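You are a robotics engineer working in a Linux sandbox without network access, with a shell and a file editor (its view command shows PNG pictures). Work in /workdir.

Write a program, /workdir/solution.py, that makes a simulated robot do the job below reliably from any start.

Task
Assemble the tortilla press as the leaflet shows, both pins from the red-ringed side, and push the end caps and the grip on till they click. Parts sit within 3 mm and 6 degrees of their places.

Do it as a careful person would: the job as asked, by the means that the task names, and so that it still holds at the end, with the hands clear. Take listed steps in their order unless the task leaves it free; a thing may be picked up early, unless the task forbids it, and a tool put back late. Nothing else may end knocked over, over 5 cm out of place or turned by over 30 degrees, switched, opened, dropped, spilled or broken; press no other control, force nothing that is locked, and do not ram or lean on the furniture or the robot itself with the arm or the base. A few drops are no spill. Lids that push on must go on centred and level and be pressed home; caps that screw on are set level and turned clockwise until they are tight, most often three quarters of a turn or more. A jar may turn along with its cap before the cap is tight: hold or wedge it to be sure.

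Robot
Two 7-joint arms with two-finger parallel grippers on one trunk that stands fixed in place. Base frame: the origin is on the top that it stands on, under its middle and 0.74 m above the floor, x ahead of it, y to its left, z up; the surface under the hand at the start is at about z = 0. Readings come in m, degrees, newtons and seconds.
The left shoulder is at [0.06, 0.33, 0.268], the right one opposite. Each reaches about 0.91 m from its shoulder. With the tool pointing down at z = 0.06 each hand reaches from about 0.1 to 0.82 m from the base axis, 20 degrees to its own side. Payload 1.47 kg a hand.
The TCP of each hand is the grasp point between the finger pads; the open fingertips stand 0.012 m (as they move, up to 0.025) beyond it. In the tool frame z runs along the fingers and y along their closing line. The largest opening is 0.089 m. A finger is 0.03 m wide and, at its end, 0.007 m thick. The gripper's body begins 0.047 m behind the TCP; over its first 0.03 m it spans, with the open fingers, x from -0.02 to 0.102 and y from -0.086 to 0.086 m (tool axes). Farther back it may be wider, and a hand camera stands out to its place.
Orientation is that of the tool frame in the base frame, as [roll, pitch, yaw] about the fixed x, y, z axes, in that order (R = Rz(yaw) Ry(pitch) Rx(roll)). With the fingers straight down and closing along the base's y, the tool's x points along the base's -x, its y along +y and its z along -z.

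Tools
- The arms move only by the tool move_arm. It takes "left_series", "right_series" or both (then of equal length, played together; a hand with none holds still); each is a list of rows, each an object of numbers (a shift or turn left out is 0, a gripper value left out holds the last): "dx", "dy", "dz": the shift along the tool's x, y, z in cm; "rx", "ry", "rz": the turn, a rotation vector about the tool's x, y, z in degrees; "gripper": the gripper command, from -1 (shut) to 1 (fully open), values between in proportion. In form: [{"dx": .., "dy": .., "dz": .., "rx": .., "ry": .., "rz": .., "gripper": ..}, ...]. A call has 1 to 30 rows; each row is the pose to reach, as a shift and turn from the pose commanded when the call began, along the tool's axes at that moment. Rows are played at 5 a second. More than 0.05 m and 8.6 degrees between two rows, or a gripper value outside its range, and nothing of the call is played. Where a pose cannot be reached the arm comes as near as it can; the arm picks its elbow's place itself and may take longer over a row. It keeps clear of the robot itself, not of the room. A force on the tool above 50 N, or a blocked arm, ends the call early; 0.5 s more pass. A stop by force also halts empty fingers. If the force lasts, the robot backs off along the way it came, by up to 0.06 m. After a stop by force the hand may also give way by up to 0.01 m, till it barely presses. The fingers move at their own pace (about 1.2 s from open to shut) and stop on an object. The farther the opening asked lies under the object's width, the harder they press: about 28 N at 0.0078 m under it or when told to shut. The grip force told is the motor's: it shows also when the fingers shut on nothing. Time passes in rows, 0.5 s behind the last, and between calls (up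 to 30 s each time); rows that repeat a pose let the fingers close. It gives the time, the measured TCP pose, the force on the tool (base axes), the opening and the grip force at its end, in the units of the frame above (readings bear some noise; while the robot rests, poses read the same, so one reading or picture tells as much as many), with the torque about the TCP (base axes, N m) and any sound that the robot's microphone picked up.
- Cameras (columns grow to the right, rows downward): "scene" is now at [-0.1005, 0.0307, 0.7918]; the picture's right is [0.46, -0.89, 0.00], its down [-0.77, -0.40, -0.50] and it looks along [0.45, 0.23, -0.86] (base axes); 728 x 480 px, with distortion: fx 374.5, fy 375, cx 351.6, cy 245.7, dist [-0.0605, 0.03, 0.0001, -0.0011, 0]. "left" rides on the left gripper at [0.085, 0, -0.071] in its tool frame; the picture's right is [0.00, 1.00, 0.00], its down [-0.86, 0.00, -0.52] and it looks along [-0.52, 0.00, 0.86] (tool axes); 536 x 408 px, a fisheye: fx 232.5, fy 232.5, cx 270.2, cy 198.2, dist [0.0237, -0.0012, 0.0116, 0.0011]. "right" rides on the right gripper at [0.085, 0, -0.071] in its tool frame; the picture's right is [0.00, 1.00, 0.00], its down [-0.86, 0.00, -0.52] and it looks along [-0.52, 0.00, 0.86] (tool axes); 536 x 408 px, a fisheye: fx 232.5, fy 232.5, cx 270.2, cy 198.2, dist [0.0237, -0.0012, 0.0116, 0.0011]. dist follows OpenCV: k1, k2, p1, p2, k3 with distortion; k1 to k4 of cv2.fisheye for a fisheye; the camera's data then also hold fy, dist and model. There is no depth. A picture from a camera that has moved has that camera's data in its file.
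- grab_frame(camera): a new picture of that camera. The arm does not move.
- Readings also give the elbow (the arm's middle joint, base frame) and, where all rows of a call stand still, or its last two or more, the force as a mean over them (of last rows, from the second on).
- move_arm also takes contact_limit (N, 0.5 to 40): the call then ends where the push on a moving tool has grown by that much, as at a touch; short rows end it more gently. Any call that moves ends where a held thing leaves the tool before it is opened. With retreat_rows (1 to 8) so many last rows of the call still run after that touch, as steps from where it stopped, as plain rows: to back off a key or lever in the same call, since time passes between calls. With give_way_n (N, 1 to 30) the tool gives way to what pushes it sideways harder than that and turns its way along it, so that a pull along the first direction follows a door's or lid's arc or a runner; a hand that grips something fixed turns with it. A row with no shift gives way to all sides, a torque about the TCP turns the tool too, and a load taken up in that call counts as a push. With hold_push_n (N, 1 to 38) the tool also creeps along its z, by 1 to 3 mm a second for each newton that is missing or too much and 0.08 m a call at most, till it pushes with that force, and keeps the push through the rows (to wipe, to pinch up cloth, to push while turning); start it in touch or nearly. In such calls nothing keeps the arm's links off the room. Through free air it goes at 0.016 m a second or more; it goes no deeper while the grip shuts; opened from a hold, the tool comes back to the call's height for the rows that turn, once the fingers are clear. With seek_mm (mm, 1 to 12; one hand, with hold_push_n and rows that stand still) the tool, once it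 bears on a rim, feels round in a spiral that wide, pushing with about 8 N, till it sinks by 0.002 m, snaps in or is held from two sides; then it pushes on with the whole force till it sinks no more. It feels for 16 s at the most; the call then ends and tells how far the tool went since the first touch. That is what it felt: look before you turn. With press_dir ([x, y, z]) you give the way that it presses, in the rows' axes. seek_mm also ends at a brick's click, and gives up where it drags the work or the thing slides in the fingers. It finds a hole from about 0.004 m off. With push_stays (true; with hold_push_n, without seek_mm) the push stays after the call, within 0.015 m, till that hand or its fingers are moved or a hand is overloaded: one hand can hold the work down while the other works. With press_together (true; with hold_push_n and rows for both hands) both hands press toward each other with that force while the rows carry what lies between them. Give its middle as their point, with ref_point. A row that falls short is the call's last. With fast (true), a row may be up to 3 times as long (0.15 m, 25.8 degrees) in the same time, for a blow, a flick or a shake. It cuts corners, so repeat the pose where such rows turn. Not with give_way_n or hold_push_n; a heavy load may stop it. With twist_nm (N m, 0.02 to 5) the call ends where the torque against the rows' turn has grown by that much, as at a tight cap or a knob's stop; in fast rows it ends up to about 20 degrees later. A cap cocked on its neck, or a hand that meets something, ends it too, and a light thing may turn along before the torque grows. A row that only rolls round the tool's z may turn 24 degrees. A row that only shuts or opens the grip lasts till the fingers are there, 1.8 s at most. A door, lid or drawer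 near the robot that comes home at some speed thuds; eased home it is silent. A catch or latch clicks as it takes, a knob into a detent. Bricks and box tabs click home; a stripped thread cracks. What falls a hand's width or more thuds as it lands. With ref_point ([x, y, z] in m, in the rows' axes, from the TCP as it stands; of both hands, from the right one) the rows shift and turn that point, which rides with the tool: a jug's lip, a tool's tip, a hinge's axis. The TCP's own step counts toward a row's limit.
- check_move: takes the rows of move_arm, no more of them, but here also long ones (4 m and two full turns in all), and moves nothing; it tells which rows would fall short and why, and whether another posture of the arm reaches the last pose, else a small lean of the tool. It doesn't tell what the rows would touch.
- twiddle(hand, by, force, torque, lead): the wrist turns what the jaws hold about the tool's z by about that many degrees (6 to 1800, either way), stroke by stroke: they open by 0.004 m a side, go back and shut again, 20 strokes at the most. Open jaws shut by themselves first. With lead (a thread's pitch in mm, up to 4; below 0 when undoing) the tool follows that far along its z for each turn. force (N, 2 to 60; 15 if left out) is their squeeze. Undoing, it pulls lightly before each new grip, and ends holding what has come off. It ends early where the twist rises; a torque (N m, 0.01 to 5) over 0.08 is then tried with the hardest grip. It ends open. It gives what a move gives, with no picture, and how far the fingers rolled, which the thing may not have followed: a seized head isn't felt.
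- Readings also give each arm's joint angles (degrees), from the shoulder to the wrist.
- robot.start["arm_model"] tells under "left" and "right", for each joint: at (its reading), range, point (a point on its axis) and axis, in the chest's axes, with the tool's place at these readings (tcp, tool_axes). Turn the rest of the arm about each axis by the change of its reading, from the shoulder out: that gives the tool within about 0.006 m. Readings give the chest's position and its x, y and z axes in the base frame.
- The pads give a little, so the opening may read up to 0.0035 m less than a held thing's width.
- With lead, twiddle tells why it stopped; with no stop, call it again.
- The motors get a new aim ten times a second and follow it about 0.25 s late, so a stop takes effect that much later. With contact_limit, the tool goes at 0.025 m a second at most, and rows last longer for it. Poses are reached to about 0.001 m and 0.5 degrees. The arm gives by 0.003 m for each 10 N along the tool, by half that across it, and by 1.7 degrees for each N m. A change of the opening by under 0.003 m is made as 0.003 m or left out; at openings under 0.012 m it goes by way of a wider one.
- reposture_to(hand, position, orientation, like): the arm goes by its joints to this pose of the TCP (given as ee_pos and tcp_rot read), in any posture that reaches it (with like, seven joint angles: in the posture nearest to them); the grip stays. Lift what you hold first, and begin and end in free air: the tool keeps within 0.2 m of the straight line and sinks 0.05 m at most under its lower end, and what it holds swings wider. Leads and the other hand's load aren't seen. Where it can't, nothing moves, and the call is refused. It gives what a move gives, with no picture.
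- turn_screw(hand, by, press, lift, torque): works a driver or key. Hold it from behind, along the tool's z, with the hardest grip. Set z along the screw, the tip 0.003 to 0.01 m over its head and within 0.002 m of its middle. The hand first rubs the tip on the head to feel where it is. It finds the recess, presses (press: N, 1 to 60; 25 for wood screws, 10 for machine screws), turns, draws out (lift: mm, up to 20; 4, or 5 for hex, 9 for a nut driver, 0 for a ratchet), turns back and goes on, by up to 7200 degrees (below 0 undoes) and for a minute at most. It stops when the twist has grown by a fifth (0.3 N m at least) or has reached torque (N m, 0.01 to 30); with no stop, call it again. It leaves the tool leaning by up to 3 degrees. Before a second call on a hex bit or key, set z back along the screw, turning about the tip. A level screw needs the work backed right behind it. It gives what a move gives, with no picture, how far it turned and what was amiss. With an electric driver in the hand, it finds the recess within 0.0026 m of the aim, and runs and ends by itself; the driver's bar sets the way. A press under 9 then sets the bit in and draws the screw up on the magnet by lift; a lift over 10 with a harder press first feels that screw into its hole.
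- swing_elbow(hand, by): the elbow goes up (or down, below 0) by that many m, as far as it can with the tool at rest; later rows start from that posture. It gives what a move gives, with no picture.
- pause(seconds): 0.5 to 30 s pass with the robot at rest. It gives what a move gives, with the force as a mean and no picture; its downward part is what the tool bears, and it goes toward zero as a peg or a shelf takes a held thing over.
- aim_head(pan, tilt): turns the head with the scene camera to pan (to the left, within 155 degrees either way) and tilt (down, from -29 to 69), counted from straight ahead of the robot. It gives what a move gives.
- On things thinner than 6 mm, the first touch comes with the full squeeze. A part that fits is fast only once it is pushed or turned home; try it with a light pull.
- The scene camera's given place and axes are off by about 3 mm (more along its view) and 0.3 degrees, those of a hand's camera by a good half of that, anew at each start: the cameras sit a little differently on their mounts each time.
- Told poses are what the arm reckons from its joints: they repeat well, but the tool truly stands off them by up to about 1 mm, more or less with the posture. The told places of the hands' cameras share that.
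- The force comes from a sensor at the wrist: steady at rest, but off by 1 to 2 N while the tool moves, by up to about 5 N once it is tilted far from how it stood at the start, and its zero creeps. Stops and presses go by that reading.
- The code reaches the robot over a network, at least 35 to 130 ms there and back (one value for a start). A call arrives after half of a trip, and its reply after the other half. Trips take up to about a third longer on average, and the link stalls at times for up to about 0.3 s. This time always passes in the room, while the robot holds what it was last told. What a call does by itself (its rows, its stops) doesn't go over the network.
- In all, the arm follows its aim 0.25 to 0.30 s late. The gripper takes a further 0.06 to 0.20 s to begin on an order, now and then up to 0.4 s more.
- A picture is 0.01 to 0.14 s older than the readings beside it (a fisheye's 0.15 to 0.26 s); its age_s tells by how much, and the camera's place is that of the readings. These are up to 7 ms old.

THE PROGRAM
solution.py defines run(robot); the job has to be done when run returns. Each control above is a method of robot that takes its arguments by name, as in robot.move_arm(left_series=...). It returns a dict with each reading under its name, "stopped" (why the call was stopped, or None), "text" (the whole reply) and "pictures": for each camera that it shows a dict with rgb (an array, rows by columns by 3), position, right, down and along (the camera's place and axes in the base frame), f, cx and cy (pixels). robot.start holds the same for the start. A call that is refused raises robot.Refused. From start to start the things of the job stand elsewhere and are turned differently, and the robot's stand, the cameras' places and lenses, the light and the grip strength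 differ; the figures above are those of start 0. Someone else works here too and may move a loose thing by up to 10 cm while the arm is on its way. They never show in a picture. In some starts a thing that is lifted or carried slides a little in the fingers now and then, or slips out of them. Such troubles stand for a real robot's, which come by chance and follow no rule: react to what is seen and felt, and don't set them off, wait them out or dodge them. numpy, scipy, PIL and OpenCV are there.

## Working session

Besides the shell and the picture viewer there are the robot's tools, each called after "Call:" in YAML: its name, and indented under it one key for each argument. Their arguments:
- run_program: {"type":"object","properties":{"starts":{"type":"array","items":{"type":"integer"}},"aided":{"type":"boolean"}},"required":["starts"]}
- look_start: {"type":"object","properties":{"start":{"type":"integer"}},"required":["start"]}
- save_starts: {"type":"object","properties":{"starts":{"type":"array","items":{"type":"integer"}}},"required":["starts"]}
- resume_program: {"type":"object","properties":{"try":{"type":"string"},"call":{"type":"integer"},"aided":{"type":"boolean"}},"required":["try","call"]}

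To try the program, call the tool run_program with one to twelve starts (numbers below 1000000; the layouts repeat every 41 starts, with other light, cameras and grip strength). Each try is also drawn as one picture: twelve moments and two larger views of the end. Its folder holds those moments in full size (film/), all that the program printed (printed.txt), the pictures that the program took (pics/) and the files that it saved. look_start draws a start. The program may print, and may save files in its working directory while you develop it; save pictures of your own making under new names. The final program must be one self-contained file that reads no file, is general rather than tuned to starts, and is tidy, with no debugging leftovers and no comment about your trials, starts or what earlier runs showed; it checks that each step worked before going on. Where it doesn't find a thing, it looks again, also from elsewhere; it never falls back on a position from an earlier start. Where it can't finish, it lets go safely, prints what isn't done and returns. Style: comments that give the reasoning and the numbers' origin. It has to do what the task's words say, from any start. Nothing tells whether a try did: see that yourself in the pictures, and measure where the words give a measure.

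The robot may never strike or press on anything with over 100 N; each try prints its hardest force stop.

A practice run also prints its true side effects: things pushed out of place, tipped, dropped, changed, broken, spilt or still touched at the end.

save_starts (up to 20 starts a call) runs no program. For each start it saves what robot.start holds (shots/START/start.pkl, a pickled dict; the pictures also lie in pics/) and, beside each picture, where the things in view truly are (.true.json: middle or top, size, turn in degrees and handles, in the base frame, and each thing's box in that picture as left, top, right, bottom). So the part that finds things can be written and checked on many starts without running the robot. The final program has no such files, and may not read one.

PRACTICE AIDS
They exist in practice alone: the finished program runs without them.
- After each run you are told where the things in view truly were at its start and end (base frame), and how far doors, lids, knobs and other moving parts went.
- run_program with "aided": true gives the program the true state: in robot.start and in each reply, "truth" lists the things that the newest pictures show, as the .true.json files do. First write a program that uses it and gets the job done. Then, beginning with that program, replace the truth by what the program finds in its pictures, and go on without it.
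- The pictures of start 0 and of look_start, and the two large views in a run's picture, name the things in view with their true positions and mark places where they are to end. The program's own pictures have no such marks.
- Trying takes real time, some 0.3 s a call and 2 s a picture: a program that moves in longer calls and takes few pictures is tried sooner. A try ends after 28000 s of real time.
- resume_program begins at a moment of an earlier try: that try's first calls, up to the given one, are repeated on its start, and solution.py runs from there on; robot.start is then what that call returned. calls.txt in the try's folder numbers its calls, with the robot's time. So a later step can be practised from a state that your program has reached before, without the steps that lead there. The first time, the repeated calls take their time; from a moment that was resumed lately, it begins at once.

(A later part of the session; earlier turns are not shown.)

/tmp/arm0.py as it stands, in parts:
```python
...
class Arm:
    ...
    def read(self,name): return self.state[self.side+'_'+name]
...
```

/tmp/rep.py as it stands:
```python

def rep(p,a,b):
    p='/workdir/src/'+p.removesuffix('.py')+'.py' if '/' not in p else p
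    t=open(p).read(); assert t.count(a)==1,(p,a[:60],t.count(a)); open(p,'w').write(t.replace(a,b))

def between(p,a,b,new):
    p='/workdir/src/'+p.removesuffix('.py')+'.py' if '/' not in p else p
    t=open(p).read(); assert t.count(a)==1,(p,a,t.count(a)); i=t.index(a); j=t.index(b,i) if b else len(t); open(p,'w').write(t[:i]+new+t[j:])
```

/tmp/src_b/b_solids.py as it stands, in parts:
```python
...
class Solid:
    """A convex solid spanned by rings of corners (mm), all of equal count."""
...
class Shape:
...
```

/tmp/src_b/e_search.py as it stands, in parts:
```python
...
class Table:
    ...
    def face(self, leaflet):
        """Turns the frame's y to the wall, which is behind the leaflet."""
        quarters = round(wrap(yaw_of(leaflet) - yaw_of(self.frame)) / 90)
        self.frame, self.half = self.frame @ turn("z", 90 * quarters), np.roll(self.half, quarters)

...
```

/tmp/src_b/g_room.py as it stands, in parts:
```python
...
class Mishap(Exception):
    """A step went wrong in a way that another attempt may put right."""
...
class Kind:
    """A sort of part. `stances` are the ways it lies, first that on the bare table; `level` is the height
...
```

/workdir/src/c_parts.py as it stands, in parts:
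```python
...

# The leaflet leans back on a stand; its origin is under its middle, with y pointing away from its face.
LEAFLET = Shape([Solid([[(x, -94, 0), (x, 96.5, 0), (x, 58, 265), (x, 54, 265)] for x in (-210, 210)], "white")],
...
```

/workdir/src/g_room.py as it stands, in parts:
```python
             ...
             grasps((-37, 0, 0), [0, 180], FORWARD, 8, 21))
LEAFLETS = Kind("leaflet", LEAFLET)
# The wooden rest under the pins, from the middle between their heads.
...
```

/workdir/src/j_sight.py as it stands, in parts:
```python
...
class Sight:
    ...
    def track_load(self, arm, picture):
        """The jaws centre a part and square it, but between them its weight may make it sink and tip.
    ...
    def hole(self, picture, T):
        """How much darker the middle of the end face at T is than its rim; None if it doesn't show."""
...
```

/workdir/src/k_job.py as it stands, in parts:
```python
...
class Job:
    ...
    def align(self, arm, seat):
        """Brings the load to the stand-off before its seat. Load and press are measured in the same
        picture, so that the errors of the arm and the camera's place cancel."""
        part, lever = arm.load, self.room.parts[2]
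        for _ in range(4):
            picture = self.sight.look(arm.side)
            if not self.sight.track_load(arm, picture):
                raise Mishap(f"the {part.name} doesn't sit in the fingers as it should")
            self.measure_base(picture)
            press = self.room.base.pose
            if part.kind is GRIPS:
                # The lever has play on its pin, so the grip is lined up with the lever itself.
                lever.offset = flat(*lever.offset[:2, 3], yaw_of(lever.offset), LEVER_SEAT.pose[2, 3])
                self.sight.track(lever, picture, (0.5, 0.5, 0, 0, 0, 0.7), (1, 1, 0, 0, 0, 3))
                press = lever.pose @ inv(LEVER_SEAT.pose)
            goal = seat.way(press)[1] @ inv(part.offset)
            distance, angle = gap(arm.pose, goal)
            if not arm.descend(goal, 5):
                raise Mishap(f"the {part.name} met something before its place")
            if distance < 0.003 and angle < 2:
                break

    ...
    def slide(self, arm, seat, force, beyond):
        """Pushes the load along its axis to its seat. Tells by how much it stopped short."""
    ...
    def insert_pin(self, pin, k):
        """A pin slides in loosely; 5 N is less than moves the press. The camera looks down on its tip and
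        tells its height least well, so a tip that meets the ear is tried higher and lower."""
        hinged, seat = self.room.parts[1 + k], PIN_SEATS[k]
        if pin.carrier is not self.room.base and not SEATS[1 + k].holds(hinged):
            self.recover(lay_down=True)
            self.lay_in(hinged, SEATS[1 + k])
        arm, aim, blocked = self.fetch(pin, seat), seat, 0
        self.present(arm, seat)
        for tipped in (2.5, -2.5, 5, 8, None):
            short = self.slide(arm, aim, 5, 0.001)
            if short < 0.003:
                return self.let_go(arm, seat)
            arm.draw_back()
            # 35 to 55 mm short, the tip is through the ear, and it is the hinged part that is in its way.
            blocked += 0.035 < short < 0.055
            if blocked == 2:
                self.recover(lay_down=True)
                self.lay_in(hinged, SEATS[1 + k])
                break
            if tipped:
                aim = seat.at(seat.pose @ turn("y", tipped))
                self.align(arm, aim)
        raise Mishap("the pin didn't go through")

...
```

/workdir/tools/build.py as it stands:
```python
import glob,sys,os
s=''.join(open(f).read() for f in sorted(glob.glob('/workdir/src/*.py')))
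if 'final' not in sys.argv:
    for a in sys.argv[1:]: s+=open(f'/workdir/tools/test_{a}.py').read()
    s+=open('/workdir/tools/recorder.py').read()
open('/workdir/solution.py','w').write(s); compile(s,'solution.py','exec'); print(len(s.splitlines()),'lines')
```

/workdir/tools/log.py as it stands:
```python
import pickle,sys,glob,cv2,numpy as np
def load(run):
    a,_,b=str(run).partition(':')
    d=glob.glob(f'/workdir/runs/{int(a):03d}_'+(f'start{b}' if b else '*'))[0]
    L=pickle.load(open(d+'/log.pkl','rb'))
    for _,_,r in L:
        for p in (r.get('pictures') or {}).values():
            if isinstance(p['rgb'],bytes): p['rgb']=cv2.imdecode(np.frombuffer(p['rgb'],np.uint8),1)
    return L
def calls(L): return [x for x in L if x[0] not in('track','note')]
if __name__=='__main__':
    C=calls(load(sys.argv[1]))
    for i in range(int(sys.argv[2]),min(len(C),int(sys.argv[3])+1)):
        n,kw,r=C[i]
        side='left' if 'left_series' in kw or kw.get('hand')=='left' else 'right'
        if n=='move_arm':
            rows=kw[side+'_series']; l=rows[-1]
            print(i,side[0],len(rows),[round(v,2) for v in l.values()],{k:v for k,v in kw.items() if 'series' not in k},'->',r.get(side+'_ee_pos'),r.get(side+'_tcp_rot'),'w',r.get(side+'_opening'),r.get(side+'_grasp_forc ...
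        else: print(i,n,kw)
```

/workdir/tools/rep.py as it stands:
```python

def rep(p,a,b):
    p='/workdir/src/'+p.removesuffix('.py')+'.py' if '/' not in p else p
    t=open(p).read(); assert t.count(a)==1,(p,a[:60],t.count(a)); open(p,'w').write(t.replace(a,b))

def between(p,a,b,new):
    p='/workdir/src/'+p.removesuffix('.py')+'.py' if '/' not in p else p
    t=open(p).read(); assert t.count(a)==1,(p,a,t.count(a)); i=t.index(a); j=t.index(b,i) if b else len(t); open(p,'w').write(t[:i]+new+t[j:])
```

```bash
cd /workdir && cat > /tmp/e1.py <<'EOF'
exec(open('/workdir/tools/rep.py').read())
between('c_parts','# The leaflet leans back on a stand',None,'''
def leaflet_shape(margin):
    """The leaflet leans back on a stand; its origin is under its middle, with y pointing away from its face."""
    return Shape([Solid([[(x, -94 - margin, 0), (x, 96.5 + margin, 0), (x, 58 + margin, 265 + margin),
                          (x, 54 - margin, 265 + margin)] for x in (-210 - margin, 210 + margin)], "white")], (), 6.0)


LEAFLET = leaflet_shape(0)
''')
rep('g_room','LEAFLETS = Kind("leaflet", LEAFLET)','# The leaflet is only seen from afar, to some 5 mm, so the arms take it for larger.\nLEAFLETS = Kind("leaflet", leaflet_shape(8))')
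rep('k_job','''            if not self.sight.track_load(arm, picture):
                raise Mishap(f"the {part.name} doesn't sit''','''            if self.sight.track_load(arm, picture) is False:
                raise Mishap(f"the {part.name} doesn't sit''')
rep('k_job','''            short = self.slide(arm, aim, 5, 0.001)
            if short < 0.003:''','''            short = self.slide(arm, aim, 5, 0.001)
            # Under 30 mm short, the tip is through the hinged part, and only has to find the far ear's hole.
            if 0.003 < short < 0.03:
                short = self.slide(arm, aim, 7, 0.002)
            if short < 0.003:''')
EOF
python3 /tmp/e1.py && export OMP_NUM_THREADS=1 OPENBLAS_NUM_THREADS=1 && python3 tools/build.py && (python3 tools/t3.py $(seq 0 20) > /tmp/t3a.txt & python3 tools/t3.py $(seq 21 40) > /tmp/t3b.txt; wait; cat /tmp/t3a.txt /tmp/t3b.txt)
```

```text
2223 lines
0 [0.36 0.25] liner:l0(0.0) plate:l0(0.0) pin:r0(0.0) cap:r24(0.4) lever:l0(0.0) pin:l0(0.0) cap:l0(0.0) grip:Tl0>l24(1.5) sq 0.0 0.0 1s
1 [ 0.4  -0.13] liner:r0(0.0) plate:l0(0.0) pin:r0(0.0) cap:r0(0.0) lever:r0(0.0) pin:r0(0.0) cap:r12(0.1) grip:Tl24>r0(0.7) sq 0.0 0.0 1s
2 [ 0.38 -0.17] liner:r12(0.1) plate:l0(0.0) pin:r24(0.4) cap:r24(1.2) lever:r0(0.0) pin:r0(0.0) cap:r12(0.1) grip:l0(0.5) sq 0.0 0.0 0s
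3 [ 0.31 -0.26] liner:r12(0.1) plate:l0(0.0) TOWl [ 0. 12.] -45 pin:r12(0.2) cap:r0(0.3) lever:l0(0.0) pin:r0(0.0) cap:r0(0.0) grip:l0(0.3) sq 0.0 0.0 17s
4 [0.27 0.23] liner:l0(0.0) plate:l12(0.1) TOWr [ 0. -4.] 30 pin:r0(0.0) cap:r12(0.1) lever:l0(0.0) pin:l0(0.0) cap:l0(0.0) grip:l12(0.2) sq 0.0 0.0 4s
5 [ 0.38 -0.25] liner:r0(0.0) plate:l0(0.0) pin:r35(0.7) cap:Tr12>r0(0.1) lever:r0(0.0) pin:r0(0.0) cap:r0(0.0) grip:r12(1.3) sq 0.0 0.1 1s
6 missing truth
7 [0.3  0.24] liner:l0(0.0) plate:l0(0.1) TOWr [  0. -12.] 15 pin:r0(0.0) cap:Tl24>r0(0.0) lever:l0(0.0) pin:l0(0.0) cap:l0(0.1) grip:l12(0.1) sq 0.0 0.0 7s
8 [ 0.4  -0.16] liner:r24(0.3) plate:l0(0.0) pin:r12(0.1) cap:r24(0.3) lever:r0(0.0) pin:r0(0.0) cap:r0(0.0) grip:r0(0.3) sq 0.0 0.0 0s
9 missing truth
10 [0.32 0.25] liner:l0(0.0) plate:l0(0.0) TOWl [-4. -4.] 30 pin:r0(0.0) cap:Tl0>r12(0.2) lever:l0(0.0) pin:l0(0.0) cap:l0(0.0) grip:l12(0.7) sq 0.0 0.0 10s
11 [0.28 0.25] liner:l0(0.0) plate:l0(0.4) TOWr [  0. -12.] 15 pin:r0(0.0) cap:r0(0.0) lever:l0(0.0) pin:l0(0.0) cap:l12(0.2) grip:l12(0.1) sq 0.0 0.0 4s
12 missing truth
13 [0.26 0.24] liner:l0(0.0) plate:l12(0.1) TOWr [ 0. -8.] 30 pin:r0(0.0) cap:r0(0.0) lever:l0(0.0) pin:r0(0.0) cap:l0(0.0) grip:l12(0.1) sq 0.0 0.0 3s
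14 [ 0.32 -0.27] liner:r0(0.0) plate:l0(0.0) TOWr [ 4. 16.] 0 pin:r12(0.1) cap:r0(1.3) lever:l0(0.0) pin:r0(0.0) cap:r0(0.0) grip:r0(0.3) sq 0.0 0.0 11s
15 [ 0.39 -0.15] liner:r12(0.1) plate:l0(0.0) pin:r12(0.1) cap:l24(0.3) lever:r0(0.0) pin:r0(0.0) cap:r0(0.0) grip:l0(0.6) sq 0.0 0.0 0s
16 [0.38 0.04] liner:l0(0.0) plate:l0(0.0) pin:r0(0.0) cap:l12(1.0) lever:l0(0.1) pin:r0(0.0) cap:l0(0.0) grip:l12(0.9) sq 0.0 0.0 0s
17 [ 0.35 -0.14] liner:r0(0.0) plate:l0(0.0) pin:r0(0.0) cap:r12(0.2) lever:r12(0.1) pin:r12(0.1) cap:r0(0.0) grip:r12(1.3) sq 0.0 0.0 0s
18 [0.3  0.26] liner:l0(0.0) plate:l0(0.0) TOWr [  0. -12.] 30 pin:r0(0.0) cap:l12(0.1) lever:l0(0.0) pin:l0(0.0) cap:r12(0.1) grip:l12(0.1) sq 0.0 0.0 5s
19 [0.31 0.24] liner:l0(0.0) plate:l0(0.3) TOWr [ 0. -4.] 30 pin:r0(0.0) cap:l12(0.1) lever:l0(0.0) pin:l12(0.4) cap:r24(0.9) grip:l12(0.2) sq 0.0 0.0 8s
20 missing truth
21 [ 0.37 -0.15] liner:r0(0.0) plate:l0(0.0) pin:r0(0.0) cap:r12(0.1) lever:r12(0.1) pin:r0(0.1) cap:r12(0.1) grip:r12(1.3) sq 0.0 0.0 0s
22 [ 0.44 -0.16] liner:r0(0.0) plate:l0(0.0) pin:r0(0.0) cap:r12(0.1) lever:l0(0.0) pin:r0(0.0) cap:r0(0.0) grip:r0(0.3) sq 0.0 0.1 0s
23 [0.26 0.25] liner:l0(0.0) plate:l12(0.1) TOWr [  4. -12.] 15 pin:r0(0.0) cap:l24(0.5) lever:l0(0.0) pin:l0(0.0) cap:l0(0.0) grip:l12(0.1) sq 0.0 0.0 6s
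24 [0.3  0.25] liner:l0(0.0) plate:l0(0.0) TOWr [ 0. -8.] 30 pin:r0(0.0) cap:r0(0.0) lever:l0(0.0) pin:r0(0.0) cap:l0(0.0) grip:l12(0.1) sq 0.0 0.0 3s
25 [ 0.39 -0.12] liner:r0(0.0) plate:l0(0.0) pin:r0(0.0) cap:r12(0.5) lever:r0(0.1) pin:r0(0.1) cap:r0(0.0) grip:Tr12>r0(0.7) sq 0.0 0.0 1s
26 [0.28 0.24] liner:l0(0.0) plate:l12(0.1) TOWr [ 4. -8.] 15 pin:r0(0.0) cap:r0(0.0) lever:l0(0.0) pin:l0(0.0) cap:l0(0.0) grip:l12(0.1) sq 0.0 0.0 2s
27 [0.37 0.12] liner:l0(0.0) plate:l0(0.0) pin:l24(0.4) cap:l0(0.0) lever:l0(0.0) pin:l24(1.0) cap:l12(0.1) grip:l12(0.8) sq 0.0 0.0 0s
28 [ 0.36 -0.15] liner:r0(0.0) plate:l0(0.0) pin:r0(0.0) cap:r12(0.2) lever:r0(0.0) pin:r0(0.0) cap:r12(0.1) grip:Tl35>r12(0.9) sq 0.0 0.0 1s
29 [ 0.39 -0.16] liner:r12(0.3) plate:l0(0.0) pin:r12(0.1) cap:r0(0.0) lever:l0(0.0) pin:r0(0.0) cap:r0(0.0) grip:r0(0.3) sq 0.0 0.0 0s
30 missing truth
31 [ 0.34 -0.26] liner:r0(0.1) plate:l0(0.0) TOWr [-4. 20.] 0 pin:r12(0.2) cap:r0(0.0) lever:l0(0.0) pin:r0(0.1) cap:r0(0.0) grip:r12(0.1) sq 0.0 0.0 10s
32 [ 0.38 -0.16] liner:r0(0.0) plate:l0(0.0) pin:r12(0.2) cap:r0(0.9) lever:l0(0.0) pin:r0(0.0) cap:Tr24>r0(0.0) grip:l0(0.4) sq 0.0 0.0 1s
33 [0.29 0.26] liner:l0(0.0) plate:l35(1.1) TOWr [  4. -16.] 0 pin:r0(0.0) cap:Tl24>r0(0.0) lever:l0(0.0) pin:l0(0.0) cap:r12(0.1) grip:l12(0.1) sq 0.0 0.0 10s
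34 [ 0.39 -0.16] liner:r0(0.0) plate:l0(0.0) pin:r12(0.1) cap:r24(1.3) lever:l0(0.0) pin:r0(0.0) cap:r0(0.0) grip:l0(0.5) sq 0.0 0.0 0s
35 missing truth
36 [ 0.38 -0.28] liner:r0(0.0) plate:r0(0.0) pin:r35(0.7) cap:Tr0>l0(0.0) lever:r0(0.0) pin:r0(0.0) cap:r0(0.0) grip:Tl0>r24(1.5) sq 0.0 0.0 2s
37 [ 0.4  -0.16] liner:r0(0.1) plate:l0(0.0) pin:r12(0.1) cap:r24(0.4) lever:l0(0.0) pin:r0(0.0) cap:Tr24>r0(0.0) grip:l12(0.1) sq 0.0 0.0 1s
38 [0.34 0.25] liner:l0(0.0) plate:l0(0.0) TOWr [  0. -16.] 0 pin:r0(0.0) cap:Tl12>l0(0.1) lever:l0(0.0) pin:r0(0.0) cap:l0(0.0) grip:l12(0.1) sq 0.0 0.0 6s
39 [0.32 0.26] liner:l0(0.0) plate:l0(0.0) TOWl [-4. -8.] 30 pin:r0(0.0) cap:r0(1.3) lever:l0(0.0) pin:l0(0.0) cap:r0(0.0) grip:l12(0.1) sq 0.0 0.0 9s
40 [ 0.33 -0.06] liner:l0(0.0) plate:l0(0.0) pin:r0(0.0) cap:Tl12>l0(0.0) lever:r12(0.1) pin:r0(0.0) cap:Tr24>r0(0.0) grip:l12(0.9) sq 0.0 0.0 1s
```

```bash
cd /workdir && grep -n "Mishap" runs/024_start*/printed.txt | head -40; python3 tools/log.py 24:51 0 400 2>/dev/null | grep -n -i -E "stop|pin" | head -40
```

```text
37:36 l 6 [-0.05, -0.0, 1.4, 0.0, 0.0, 0.0] {'contact_limit': 4} -> [0.3181, 0.1449, 0.0538] [179.9, -2.6, 91.7] w 0.0259 24.1 F [0.1, -0.2, 0.2] 81.0 stopped in row 6 (left hand): the force on the tool changed   
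46:45 l 13 [1.02, 0.06, 4.94, 0.09, -0.01, -0.26] {'contact_limit': 6} -> [0.2062, 0.4864, 0.035] [179.9, 12.0, -0.3] w 0.0302 0.1 F [-0.7, -0.3, 1.3] 95.0 stopped in row 13 (left hand): the force on the tool changed  
55:54 l 11 [0.6, -0.01, 2.94, 0.0, 0.0, 0.0] {'contact_limit': 7} -> [0.311, 0.2463, 0.0702] [179.8, 11.1, 1.5] w 0.0158 24.0 F [-0.4, -0.4, -2.4] 109.5 stopped in row 11 (left hand): the force on the tool changed  
108:107 l 10 [-0.01, -0.0, 3.0, 0.0, 0.0, 0.0] {'contact_limit': 7} -> [0.2726, 0.1633, 0.0606] [180.0, 0.2, -148.3] w 0.0158 23.8 F [-0.3, -0.6, -2.5] 226.5 stopped in row 10 (left hand): the force on the tool changed  
124:123 r 19 [6.9, -0.03, -0.02, 0.0, 0.0, 0.0] {'contact_limit': 5} -> [0.2083, 0.066, 0.0556] [-179.8, 0.2, 121.6] w 0.0191 24.4 F [-0.4, -0.6, 0.6] 255.8 stopped in row 17 (right hand): the force on the tool change  
130:129 r 19 [6.89, -0.05, 0.27, 0.0, 0.0, 0.0] {'contact_limit': 5} -> [0.2124, 0.0583, 0.0543] [-179.9, -2.1, 121.0] w 0.0191 23.6 F [-1.3, 0.4, -0.7] 267.9 stopped in row 14 (right hand): the force on the tool change  
136:135 r 19 [6.89, -0.06, -0.33, 0.0, 0.0, 0.0] {'contact_limit': 5} -> [0.2332, 0.0258, 0.0578] [179.7, 2.8, 120.7] w 0.0191 24.0 F [0.5, 0.2, -0.4] 277.5 stopped in row 5 (right hand): the force on the tool changed  
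142:141 r 19 [6.88, -0.04, 0.54, 0.0, 0.0, 0.0] {'contact_limit': 5} -> [0.2347, 0.0234, 0.0544] [-179.7, -4.5, 121.1] w 0.0191 23.8 F [0.5, 0.2, -0.5] 283.9 stopped in row 5 (right hand): the force on the tool changed  
148:147 r 19 [6.84, -0.04, 0.87, 0.0, 0.0, 0.0] {'contact_limit': 5} -> [0.2323, 0.0248, 0.0536] [179.9, -7.3, 120.1] w 0.0191 23.6 F [0.6, 0.2, -0.5] 290.2 stopped in row 4 (right hand): the force on the tool changed  
196:195 l 10 [-0.12, -0.0, 2.8, 0.0, 0.0, 0.0] {'contact_limit': 4} -> [0.3085, 0.188, 0.0857] [-179.8, -2.8, 30.4] w 0.0119 23.6 F [0.0, -0.4, -0.9] 380.1 stopped in row 9 (left hand): the force on the tool changed   
```

```bash
cd /workdir && cat tools/recorder.py; grep -n "Mishap" runs/024_start*/trace.txt | cut -c1-200 | head -40; python3 tools/log.py 24:51 118 170 | cut -c1-220
```

```text
# ---- development only ----
import pickle as _pickle, time as _time, traceback as _tb
_TRACE, _MISHAPS, _print = [], [], print
def print(*a, **k):
    line = " ".join(map(str, a)); _TRACE.append(line)
    if line.startswith("Mishap") and _JOB: _LOG.append(("note", {"n": _REC["n"], "text": line, "state": _state()}, {}))
    if line.startswith("Mishap"): _MISHAPS.append(line[8:].replace("the ", ""))
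    if line.startswith("END"): _print("; ".join(f"{m} x{_MISHAPS.count(m)}" for m in dict.fromkeys(_MISHAPS))[:300])
    if line.startswith(("END", "Not done", "CRASH", "The ")): _print(line[:50 if line[0] == "N" else 150])
_LOG, _REC = [], {"truth": None, "n": 0, "t": 0}


_JOB = []
def _state():
    job = _JOB[0]; room = job.room
    return {"things": [(t.name, None if t.offset is None else t.pose, t.carrier and getattr(t.carrier, "side", "base"), t.inspected) for t in [room.leaflet, room.rest, room.base] + room.parts],
            "table": room.table and (room.table.frame, room.table.half), "arms": {s: (a.pose, a.gripping) for s, a in job.arms.items()}, "mounts": dict(job.sight.mounts)}
_job_init = Job.__init__
def _job(self, robot):
    _job_init(self, robot); _JOB[:] = [self]
Job.__init__ = _job


class _Recorder:
    def __init__(self, robot):
        self._robot, self.start, self.Refused = robot, robot.start, robot.Refused
        _LOG.append(("start", {}, robot.start))

    def __getattr__(self, name):
        def call(**kw):
            try:
                reply = getattr(self._robot, name)(**kw)
            except self.Refused as e:
                _LOG.append((name, kw, {"refused": str(e)})); print("   REFUSED", name, e)
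                raise
            _LOG.append((name, kw, reply)); _REC["n"] += 1
            _REC["t"] = reply.get("time_s", _REC["t"])
            odd = {k: str(v)[:150] for k, v in reply.items() if v and ("reach" in k or "short" in k or k in ("stopped", "heard"))}
            if name == "move_arm":
                side = "left" if "left_series" in kw else "right"
                if odd or "contact_limit" in kw:
                    print(f"   #{_REC['n']} t={_REC['t']} {side[0]} lim={kw.get('contact_limit')} F={reply[side+'_wrist_force']} w={reply[side+'_opening']}", " ".join("TOUCH" if "as was asked" in v else "LEFT" if "left the tool" in v else f"{k}={v}" for k, v in odd.items()))
            elif name == "swing_elbow": print("   swing", kw, reply[kw["hand"] + "_joint angles"])
            return reply
        return call


def _show(T):
    return "(%.1f %.1f %.1f | %.1f %.1f %.1f)" % (*(T[:3, 3] * 1000), *Rotation.from_matrix(T[:3, :3]).as_euler("xyz", True))


def _trace(cls, name, after=None):
    inner = getattr(cls, name)
    def outer(self, *a, **k):
        label = " ".join(x.name if isinstance(x, Thing) else x.side if isinstance(x, Arm) else "" for x in a).strip()
        if after is None: print(f"#{_REC['n']} t={_REC['t']} {name} {label}")
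        r = inner(self, *a, **k)
        if after is not None: after(self, r, *a)
        return r
    setattr(cls, name, outer)


_fits = []
_fit_init = Fit.__init__
def _fit(self, *a, **k):
    _fit_init(self, *a, **k); _fits.append(self); del _fits[4:-1]
Fit.__init__ = _fit
_track = Sight.track
def _track2(self, thing, picture, *a, **k):
    T = thing.pose; del _fits[:]; r = _track(self, thing, picture, *a, **k)
    _LOG.append(("track", {"name": thing.name, "n": _REC["n"], "before": T, "after": thing.pose, "frame": picture.frame, "held": isinstance(thing.carrier, Arm), "screens": [(t.name, t.pose) for t in self.room.things if t is not thing], "blind": np.packbits(picture.blind), "ok": r, "scores": [f.score for f in _fits], "hand": getattr(thing.carrier, "side", None) and thing.carrier.pose}, {}))
    print(f"   #{_REC['n']} track {thing.name}{' held' if isinstance(thing.carrier, Arm) else ''} {r} {'/'.join('%.2f' % f.score for f in _fits)} n={_fits[-1].count:.0f} d={_show(inv(T) @ thing.pose)}")
    return r
Sight.track = _track2
def _searched(self, r, things, *a):
    print(f"   #{_REC['n']} search", "; ".join(t.name + (" MISSING" if t in r else _show(t.pose)) for t in things))
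_trace(Sight, "search", _searched)
_trace(Sight, "hole", lambda self, r, *a: print("   hole", r) if r is not None else None)
_unwind = Arm.unwind
def _unwind2(self):
    j = self.reading("joint angles"); _unwind(self)
    if abs(j[2]) > 100 and not self.gripping: print(f"   #{_REC['n']} unwind", self.side, j, self.reading("joint angles"))
Arm.unwind = _unwind2
_holds = Seat.holds
def _holds2(self, part):
    r = _holds(self, part); print("   seated", part.name, r, _show(inv(self.pose) @ part.offset)); return r
Seat.holds = _holds2
_trace(Job, "lower", lambda self, r, *a: print("   lowered to %.1f" % (r * 1000)))
_trace(Job, "slide", lambda self, r, *a: print("   short by %.1f" % (r * 1000)))
_trace(Job, "askew", lambda self, r, *a: print("   askew", a[0].name, "%.1f" % (r * 1000), _show(inv(a[1].pose) @ a[0].offset)))
_pick = Job.pick
def _pick2(self, arm, part, G, *a):
    print(f"#{_REC['n']} t={_REC['t']} pick {part.name} {arm.side} lean {np.degrees(np.arccos(-G[2, 2])):.0f} at {_show(part.pose)}")
    return _pick(self, arm, part, G, *a)
Job.pick = _pick2
for _c, _ns in ((Job, "lay present click_cap make_reachable recover true_up roll_over"), (Sight, "find inspect review")):
    for _n in _ns.split():
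        if hasattr(_c, _n): _trace(_c, _n)
_run = run


def run(robot):
    np.set_printoptions(precision=4, suppress=True, linewidth=200)
    t = _time.process_time()
    try:
        _run(_Recorder(robot))
    except Exception:
        print("CRASH", _tb.format_exc().splitlines()[-1]); print(_tb.format_exc())
    finally:
        print(f"END calls={_REC['n']} t={_REC['t']} cpu={_time.process_time() - t:.0f}")
        for _, _, r in _LOG:
            for d in (r.get("pictures") or {}).values():
                if not isinstance(d["rgb"], bytes): d["rgb"] = cv2.imencode(".png", np.ascontiguousarray(d["rgb"]))[1].tobytes()
        open("trace.txt", "w").write("\n".join(_TRACE) + "\n")
        with open("log.pkl", "wb") as f:
            _pickle.dump(_LOG, f)


if "_TEST" in globals(): _TEST()
runs/024_start27/trace.txt:26:Mishap: the plate slipped out of the fingers
runs/024_start27/trace.txt:64:Mishap: the plate stopped above its seat
runs/024_start27/trace.txt:183:Mishap: the fingers met something on their way down to the pin
runs/024_start33/trace.txt:32:Mishap: the plate slipped out of the fingers
runs/024_start33/trace.txt:117:Mishap: the lever slipped out of the fingers
runs/024_start33/trace.txt:125:Mishap: the fingers met something on their way down to the lever
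runs/024_start48/trace.txt:100:Mishap: the cap doesn't sit in the fingers as it should
runs/024_start48/trace.txt:108:Mishap: the cap doesn't sit in the fingers as it should
runs/024_start48/trace.txt:155:Mishap: the lever isn't quite in its place
runs/024_start49/trace.txt:101:Mishap: the lever slipped out of the fingers
runs/024_start51/trace.txt:133:Mishap: the pin didn't go through
118 r 11 [18.31, -22.96, -3.06, 0.0, 0.0, -30.15] {} -> [0.2376, 0.0153, 0.1123] [179.7, 0.1, 121.6] w 0.0191 23.7 F [0.4, 0.0, -0.3] 245.5   
119 grab_frame {'camera': 'right'}
120 r 14 [0.11, 0.14, 5.65, 0.17, -0.02, 0.12] {'contact_limit': 5} -> [0.2392, 0.0173, 0.0557] [179.7, 0.1, 121.5] w 0.0191 24.2 F [0.3, -0.2, -0.1] 249.3   
121 grab_frame {'camera': 'right'}
122 r 3 [-0.05, -0.06, 0.01, 0.23, -0.05, 0.23] {'contact_limit': 5} -> [0.2387, 0.0164, 0.0557] [-179.8, 0.2, 121.5] w 0.0191 23.7 F [0.4, -0.1, -0.3] 251.7   
123 r 19 [6.9, -0.03, -0.02, 0.0, 0.0, 0.0] {'contact_limit': 5} -> [0.2083, 0.066, 0.0556] [-179.8, 0.2, 121.6] w 0.0191 24.4 F [-0.4, -0.6, 0.6] 255.8 stopped in row 17 (right hand): the force on the tool change  
124 r 16 [-5.83, -0.0, 0.03, -0.2, 0.03, 0.25] {'contact_limit': 10} -> [0.2384, 0.0164, 0.0553] [-179.8, 0.1, 121.1] w 0.0191 23.8 F [0.4, 0.1, -0.4] 259.6   
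125 grab_frame {'camera': 'right'}
126 r 3 [-0.09, 0.06, 0.08, -0.28, 2.48, -0.06] {'contact_limit': 5} -> [0.2395, 0.0162, 0.0547] [179.6, -2.5, 121.2] w 0.0191 24.1 F [0.4, 0.2, -0.4] 262.0   
127 grab_frame {'camera': 'right'}
128 r 3 [0.07, -0.06, -0.02, 0.3, -0.25, 0.3] {'contact_limit': 5} -> [0.2388, 0.0172, 0.0546] [-180.0, -1.9, 121.2] w 0.0191 24.0 F [0.6, -0.2, -0.4] 264.4   
129 r 19 [6.89, -0.05, 0.27, 0.0, 0.0, 0.0] {'contact_limit': 5} -> [0.2124, 0.0583, 0.0543] [-179.9, -2.1, 121.0] w 0.0191 23.6 F [-1.3, 0.4, -0.7] 267.9 stopped in row 14 (right hand): the force on the tool change  
130 r 14 [-4.93, 0.06, -0.27, -0.09, 0.16, 0.08] {'contact_limit': 10} -> [0.2399, 0.0153, 0.0554] [-179.8, -2.1, 120.8] w 0.0191 24.7 F [0.3, 0.1, -0.4] 271.4   
131 grab_frame {'camera': 'right'}
132 r 3 [0.31, -0.07, -0.13, -0.21, -4.83, -0.26] {'contact_limit': 5} -> [0.2376, 0.0178, 0.0565] [179.8, 2.3, 121.3] w 0.0191 23.8 F [0.4, 0.1, -0.4] 273.7   
133 grab_frame {'camera': 'right'}
134 r 3 [-0.06, 0.04, -0.04, 0.12, -0.37, 0.34] {'contact_limit': 5} -> [0.2379, 0.0171, 0.0574] [179.7, 2.8, 120.8] w 0.0191 24.1 F [0.5, 0.0, -0.4] 275.9   
135 r 19 [6.89, -0.06, -0.33, 0.0, 0.0, 0.0] {'contact_limit': 5} -> [0.2332, 0.0258, 0.0578] [179.7, 2.8, 120.7] w 0.0191 24.0 F [0.5, 0.2, -0.4] 277.5 stopped in row 5 (right hand): the force on the tool changed  
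136 r 4 [-0.99, -0.01, 0.12, 0.28, 0.06, -0.3] {'contact_limit': 10} -> [0.2387, 0.0168, 0.0567] [-179.8, 2.9, 120.8] w 0.0191 24.1 F [0.7, 0.2, -0.5] 279.0   
137 grab_frame {'camera': 'right'}
138 r 4 [-0.12, 0.0, 0.21, -0.23, 7.64, -0.31] {'contact_limit': 5} -> [0.2389, 0.0157, 0.0548] [179.7, -4.8, 121.3] w 0.0191 23.7 F [0.6, 0.0, -0.5] 280.8   
139 grab_frame {'camera': 'right'}
140 r 3 [0.02, -0.0, -0.01, 0.23, -0.18, 0.26] {'contact_limit': 5} -> [0.2389, 0.0158, 0.0546] [-179.8, -4.6, 121.3] w 0.0191 23.8 F [0.4, 0.0, -0.3] 282.4   
141 r 19 [6.88, -0.04, 0.54, 0.0, 0.0, 0.0] {'contact_limit': 5} -> [0.2347, 0.0234, 0.0544] [-179.7, -4.5, 121.1] w 0.0191 23.8 F [0.5, 0.2, -0.5] 283.9 stopped in row 5 (right hand): the force on the tool changed  
142 r 4 [-0.85, -0.03, -0.13, -0.26, 0.02, -0.03] {'contact_limit': 10} -> [0.2389, 0.0151, 0.0551] [179.8, -4.6, 121.1] w 0.0191 24.2 F [0.5, 0.2, -0.4] 285.4   
143 grab_frame {'camera': 'right'}
144 r 3 [0.26, -0.12, 0.14, 0.14, 2.86, 0.66] {'contact_limit': 5} -> [0.2367, 0.0164, 0.054] [179.9, -7.3, 120.6] w 0.0191 24.1 F [0.5, 0.0, -0.2] 287.0   
145 grab_frame {'camera': 'right'}
146 r 3 [0.07, 0.03, 0.0, 0.03, 0.03, 0.24] {'contact_limit': 5} -> [0.2365, 0.0181, 0.0541] [179.9, -7.3, 120.2] w 0.0191 24.2 F [0.5, 0.0, -0.3] 288.7   
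147 r 19 [6.84, -0.04, 0.87, 0.0, 0.0, 0.0] {'contact_limit': 5} -> [0.2323, 0.0248, 0.0536] [179.9, -7.3, 120.1] w 0.0191 23.6 F [0.6, 0.2, -0.5] 290.2 stopped in row 4 (right hand): the force on the tool changed  
148 r 4 [-0.87, -0.04, -0.17, 0.2, -0.03, -0.3] {'contact_limit': 10} -> [0.2365, 0.0163, 0.0541] [-179.5, -7.7, 120.5] w 0.0191 23.7 F [0.5, 0.0, -0.4] 291.6   
149 r 5 [0.83, -0.01, -6.52, 0.0, 0.0, 0.0] {} -> [0.2364, 0.0169, 0.1205] [-179.5, -7.7, 120.6] w 0.0191 24.0 F [0.4, 0.0, -0.5] 293.3   
150 r 3 [0.14, -0.0, 0.7, -0.04, -8.0, 0.0] {} -> [0.2357, 0.0186, 0.1136] [-179.7, 0.4, 120.6] w 0.0191 23.4 F [0.5, 0.1, -0.4] 294.6   
151 grab_frame {'camera': 'right'}
152 r 14 [0.38, -0.1, 5.67, -0.37, -1.35, 0.61] {'contact_limit': 5} -> [0.2328, 0.0206, 0.0565] [-179.9, 1.6, 120.0] w 0.0191 23.9 F [0.5, 0.0, -0.6] 298.4   
153 grab_frame {'camera': 'right'}
154 r 3 [-0.05, 0.03, -0.01, -0.1, -0.24, 0.01] {'contact_limit': 5} -> [0.2333, 0.0201, 0.0573] [179.9, 2.1, 120.0] w 0.0191 24.2 F [0.6, 0.0, -0.4] 300.7   
155 r 19 [6.9, -0.02, -0.23, 0.0, 0.0, 0.0] {'contact_limit': 5} -> [0.199, 0.0792, 0.0562] [-180.0, 2.2, 120.0] w 0.0191 24.0 F [0.7, -2.7, -0.6] 305.1   
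156 r 1 [0.0, 0.0, 0.0, 0.0, 0.0, 0.0, -0.25] {} -> [0.1984, 0.0799, 0.0561] [-180.0, 2.2, 120.0] w 0.0331 0.0 F [0.7, -0.2, -0.2] 306.4   
157 r 4 [-0.15, -0.0, -4.5, 0.0, 0.0, 0.0] {} -> [0.1984, 0.0801, 0.1021] [179.8, 2.1, 120.0] w 0.0331 0.1 F [0.6, -0.1, -0.3] 307.8   
158 grab_frame {'camera': 'right'}
159 r 18 [-47.21, -1.36, -16.02, 1.65, 1.72, 82.98] {} -> [0.4186, -0.3303, 0.2791] [179.9, -0.3, 37.0] w 0.0331 0.2 F [0.7, 0.0, -0.2] 312.6   
160 l 22 [51.4, 3.22, 7.85, 4.44, -14.56, 33.72, -0.23] {} -> [0.2853, -0.184, 0.0803] [179.7, 15.1, -124.2] w 0.0349 0.1 F [0.6, -0.4, -0.7] 317.7   
161 grab_frame {'camera': 'left'}
162 l 12 [1.13, -0.2, 4.71, 0.17, -0.04, -0.32] {'contact_limit': 6} -> [0.2877, -0.184, 0.0324] [179.9, 15.0, -123.9] w 0.0349 0.0 F [0.5, -0.6, -0.2] 320.9   
163 l 1 [0.0, 0.0, 0.0, 0.0, 0.0, 0.0, -1.0] {} -> [0.2876, -0.184, 0.0324] [179.9, 15.0, -123.9] w 0.0209 23.5 F [0.8, -0.6, -0.3] 322.4   
164 l 1 [0.0, 0.0, 0.0, 0.0, 0.0, 0.0] {} -> [0.2876, -0.184, 0.0324] [179.9, 15.0, -123.9] w 0.0209 23.8 F [0.6, -0.5, -0.4] 323.2   
165 l 4 [-1.16, 0.0, -4.35, 0.0, 0.0, 0.0] {} -> [0.2881, -0.1839, 0.0775] [179.9, 15.0, -123.9] w 0.0209 23.9 F [0.7, -0.6, -0.6] 324.7   
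166 l 12 [-21.53, 30.86, 1.58, -14.94, 2.68, -62.21] {} -> [0.1493, 0.1635, 0.1177] [-180.0, 12.0, -59.9] w 0.0209 24.2 F [-0.7, -0.2, -0.9] 327.8   
167 grab_frame {'camera': 'left'}
168 l 14 [1.29, 0.07, 5.49, 0.07, -0.13, -0.1] {'contact_limit': 5} -> [0.149, 0.1628, 0.0613] [-180.0, 12.0, -59.9] w 0.0209 23.8 F [-0.6, -0.7, -0.4] 331.6   
169 grab_frame {'camera': 'left'}
170 l 3 [0.08, 0.02, -0.04, 0.03, -0.12, -0.18] {'contact_limit': 5} -> [0.15, 0.1622, 0.0613] [180.0, 12.0, -59.4] w 0.0209 23.8 F [-0.6, -0.4, -0.8] 333.2   
```

```bash
cd /workdir && sed -n 30,80p runs/024_start27/trace.txt | cut -c1-170; for f in runs/02[0-4]_start*/trace.txt; do awk -v f=$f '/present (left|right)/{p=1} /track plate held/{h=1} /track base/{ if(h){print f, $0; h=0} }' $f; done | awk '{print $1,$2,$5,$6,$7,$8,$9,$10,$11,$12,$13,$14}' | awk '{gsub("d=\\(","",$6); if ($6*$6+$7*$7>2.0 || $3!="True") print}' | cut -c1-140 | head -50
```

```text
#46 t=96.3 pick plate left lean 0 at (518.5 279.0 0.0 | 0.0 0.0 -133.6)
   #48 track plate True 0.92/0.92/0.92 n=339 d=(0.4 -0.0 0.0 | 0.0 0.0 0.0)
   #49 t=102.6 l lim=6 F=[0.8, -0.2, 0.7] w=0.0296 
#52 t=106.5 present left
   #54 track plate held True 0.90/0.90/0.90 n=298 d=(-0.4 0.0 -1.0 | 0.0 -0.0 -0.0)
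   #54 track base True 0.82/0.82/0.82 n=62 d=(-0.0 1.1 -0.0 | 0.0 0.0 -0.0)
   #55 t=112.9 l lim=5 F=[0.2, -0.1, -4.4] w=0.0161 
   #56 track plate held True 0.90/0.90/0.89 n=298 d=(-0.0 0.0 -0.0 | -0.0 0.0 0.0)
   #56 track base True 0.47/0.48/0.45/0.65/0.27 n=92 d=(2.7 -0.7 0.0 | 0.0 0.0 1.6)
   #57 t=115.8 l lim=5 F=[-0.1, -0.4, -4.8] w=0.0161 
   #58 t=117.7 l lim=7 F=[-0.1, -0.3, -4.9] w=0.0161 TOUCH
   #59 t=119.1 l lim=7 F=[0.2, -0.8, -3.1] w=0.0161 TOUCH
   lowered to 8.8
   #60 t=121.0 l lim=10 F=[0.1, -0.3, -4.8] w=0.0161 
   #61 track plate held True 0.37/0.79/0.88 n=304 d=(-0.0 -1.0 -3.8 | -4.7 -0.0 -0.0)
   #61 track base True 0.43/0.31/0.38/0.45/0.72 n=97 d=(-2.5 1.5 0.0 | 0.0 0.0 -1.6)
   #62 t=122.9 l lim=5 F=[-0.2, -0.1, -5.0] w=0.0161 
   #63 track plate held True 0.89/0.89/0.89 n=304 d=(0.0 0.0 -0.0 | -0.0 -0.0 -0.0)
   #63 track base True 0.77/0.78/0.78 n=68 d=(-0.0 -0.3 -0.0 | 0.0 0.0 0.0)
   #64 t=124.7 l lim=5 F=[0.0, -0.2, -5.3] w=0.0161 
   #65 t=126.7 l lim=7 F=[0.7, -0.3, -2.9] w=0.0161 TOUCH
   #66 t=128.1 l lim=7 F=[2.1, 0.7, -2.8] w=0.0161 TOUCH
   lowered to 7.8
   #67 t=130.0 l lim=10 F=[-0.2, -0.4, -5.1] w=0.0161 
   #68 track plate held True 0.56/0.83/0.87 n=317 d=(0.8 -1.7 -0.5 | -2.8 -0.0 -0.0)
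   #68 track base True 0.63/0.63/0.65 n=94 d=(-0.4 -0.1 -0.0 | 0.0 0.0 -0.1)
   #69 t=131.7 l lim=5 F=[0.0, 0.1, -4.8] w=0.0161 
   #70 track plate held True 0.86/0.86/0.87 n=315 d=(0.1 0.1 -0.0 | -0.6 -0.0 -0.0)
   #70 track base True 0.79/0.79/0.78 n=88 d=(0.4 0.1 -0.0 | 0.0 0.0 0.2)
   #71 t=133.5 l lim=5 F=[0.1, -0.1, -4.8] w=0.0161 
   #72 t=136.1 l lim=7 F=[-1.8, -1.5, -4.3] w=0.0161 TOUCH
   #73 t=137.9 l lim=7 F=[-0.9, -0.3, -5.0] w=0.0161 TOUCH
   lowered to 3.2
   #74 t=140.0 l lim=10 F=[-0.6, -0.2, -4.7] w=0.0161 
Mishap: the plate stopped above its seat
#74 t=140.0 recover 
#75 t=141.3 lay left
   #77 track plate held True 0.92/0.92/0.92 n=320 d=(-0.4 -0.1 -0.1 | -1.0 -0.0 0.0)
   #78 t=148.6 l lim=7 F=[0.1, -0.6, -1.8] w=0.0161 TOUCH
   lowered to -0.0
#80 t=151.4 pick plate left lean 0 at (518.2 278.7 0.0 | 0.0 0.0 -133.6)
   #82 track plate True 0.92/0.92/0.92 n=342 d=(-0.6 1.7 0.0 | 0.0 0.0 0.0)
   #83 t=156.1 l lim=6 F=[0.4, -0.4, 0.2] w=0.0296 
#86 t=160.0 present left
   #88 track plate held True 0.89/0.89/0.89 n=297 d=(-0.3 -0.4 -1.0 | 0.2 0.0 -0.0)
   #88 track base True 0.77/0.77/0.79 n=61 d=(-0.1 -0.5 -0.0 | 0.0 0.0 -0.2)
   #89 t=166.3 l lim=5 F=[0.0, -0.6, -4.7] w=0.0161 
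   #90 track plate held True 0.89/0.89/0.89 n=297 d=(-0.1 -0.0 -0.0 | 0.1 0.0 -0.0)
   #90 track base True 0.62/0.41/0.48 n=66 d=(-0.7 0.3 0.0 | 0.0 0.0 -0.5)
   #91 t=168.1 l lim=5 F=[0.3, -0.7, -4.7] w=0.0161 
   #92 t=171.1 l lim=7 F=[0.1, -0.1, -3.2] w=0.0161 TOUCH
runs/020_start21/trace.txt #56 True 0.91/0.92 n=84 1.0 -1.1 -0.0 | 0.0 0.0 0.0)
runs/020_start24/trace.txt #41 False 0.44/0.48/0.51/0.49 n=90 0.0 0.0 0.0 | 0.0 0.0 0.0)
runs/020_start24/trace.txt #108 True 0.94/0.93 n=89 0.5 -2.5 -0.0 | 0.0 0.0 -0.2)
runs/020_start27/trace.txt #45 False 0.44/0.44/0.57/0.40 n=56 0.0 0.0 0.0 | 0.0 0.0 0.0)
runs/020_start27/trace.txt #67 False 0.42/0.41/0.63/0.40 n=56 0.0 0.0 0.0 | 0.0 0.0 0.0)
runs/020_start27/trace.txt #114 True 0.45/0.62 n=92 1.0 3.0 -0.0 | 0.0 0.0 0.5)
runs/020_start28/trace.txt #49 True 0.96/0.96 n=90 1.7 0.8 -0.0 | 0.0 0.0 -0.1)
runs/021_start31/trace.txt #123 True 0.41/0.93 n=67 -0.0 5.9 -0.0 | 0.0 0.0 0.9)
runs/021_start32/trace.txt #36 True 0.96/0.96 n=87 -0.8 -1.2 -0.1 | 0.0 0.0 -0.2)
runs/021_start36/trace.txt #53 True 0.78/0.78 n=106 0.1 3.0 -0.0 | 0.0 0.0 0.0)
runs/021_start36/trace.txt #70 True 0.73/0.73 n=102 -0.1 2.7 -0.0 | 0.0 0.0 -0.0)
runs/021_start39/trace.txt #61 False 0.08/0.17/0.15/0.14 n=81 0.0 0.0 0.0 | 0.0 0.0 0.0)
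runs/021_start39/trace.txt #144 True 0.77/0.77 n=105 -1.3 2.2 0.0 | 0.0 0.0 -0.9)
runs/023_start11/trace.txt #87 True 0.90/0.90/0.90 n=92 -0.9 -1.1 -0.0 | 0.0 0.0 -0.0)
runs/023_start20/trace.txt #37 True 0.85/0.85/0.85 n=94 -0.8 -1.6 0.0 | 0.0 0.0 -0.0)
runs/023_start39/trace.txt #91 True 0.91/0.91/0.75 n=73 1.2 -2.3 0.0 | 0.0 0.0 0.3)
runs/024_start27/trace.txt #56 True 0.47/0.48/0.45/0.65/0.27 n=92 2.7 -0.7 0.0 | 0.0 0.0 1.6)
runs/024_start27/trace.txt #61 True 0.43/0.31/0.38/0.45/0.72 n=97 -2.5 1.5 0.0 | 0.0 0.0 -1.6)
runs/024_start46/trace.txt #39 True 0.90/0.90/0.90 n=97 1.6 -1.2 0.0 | 0.0 0.0 -0.1)
runs/024_start48/trace.txt #93 True 0.92/0.92/0.92 n=98 -0.2 -1.6 0.0 | 0.0 0.0 -0.4)
```

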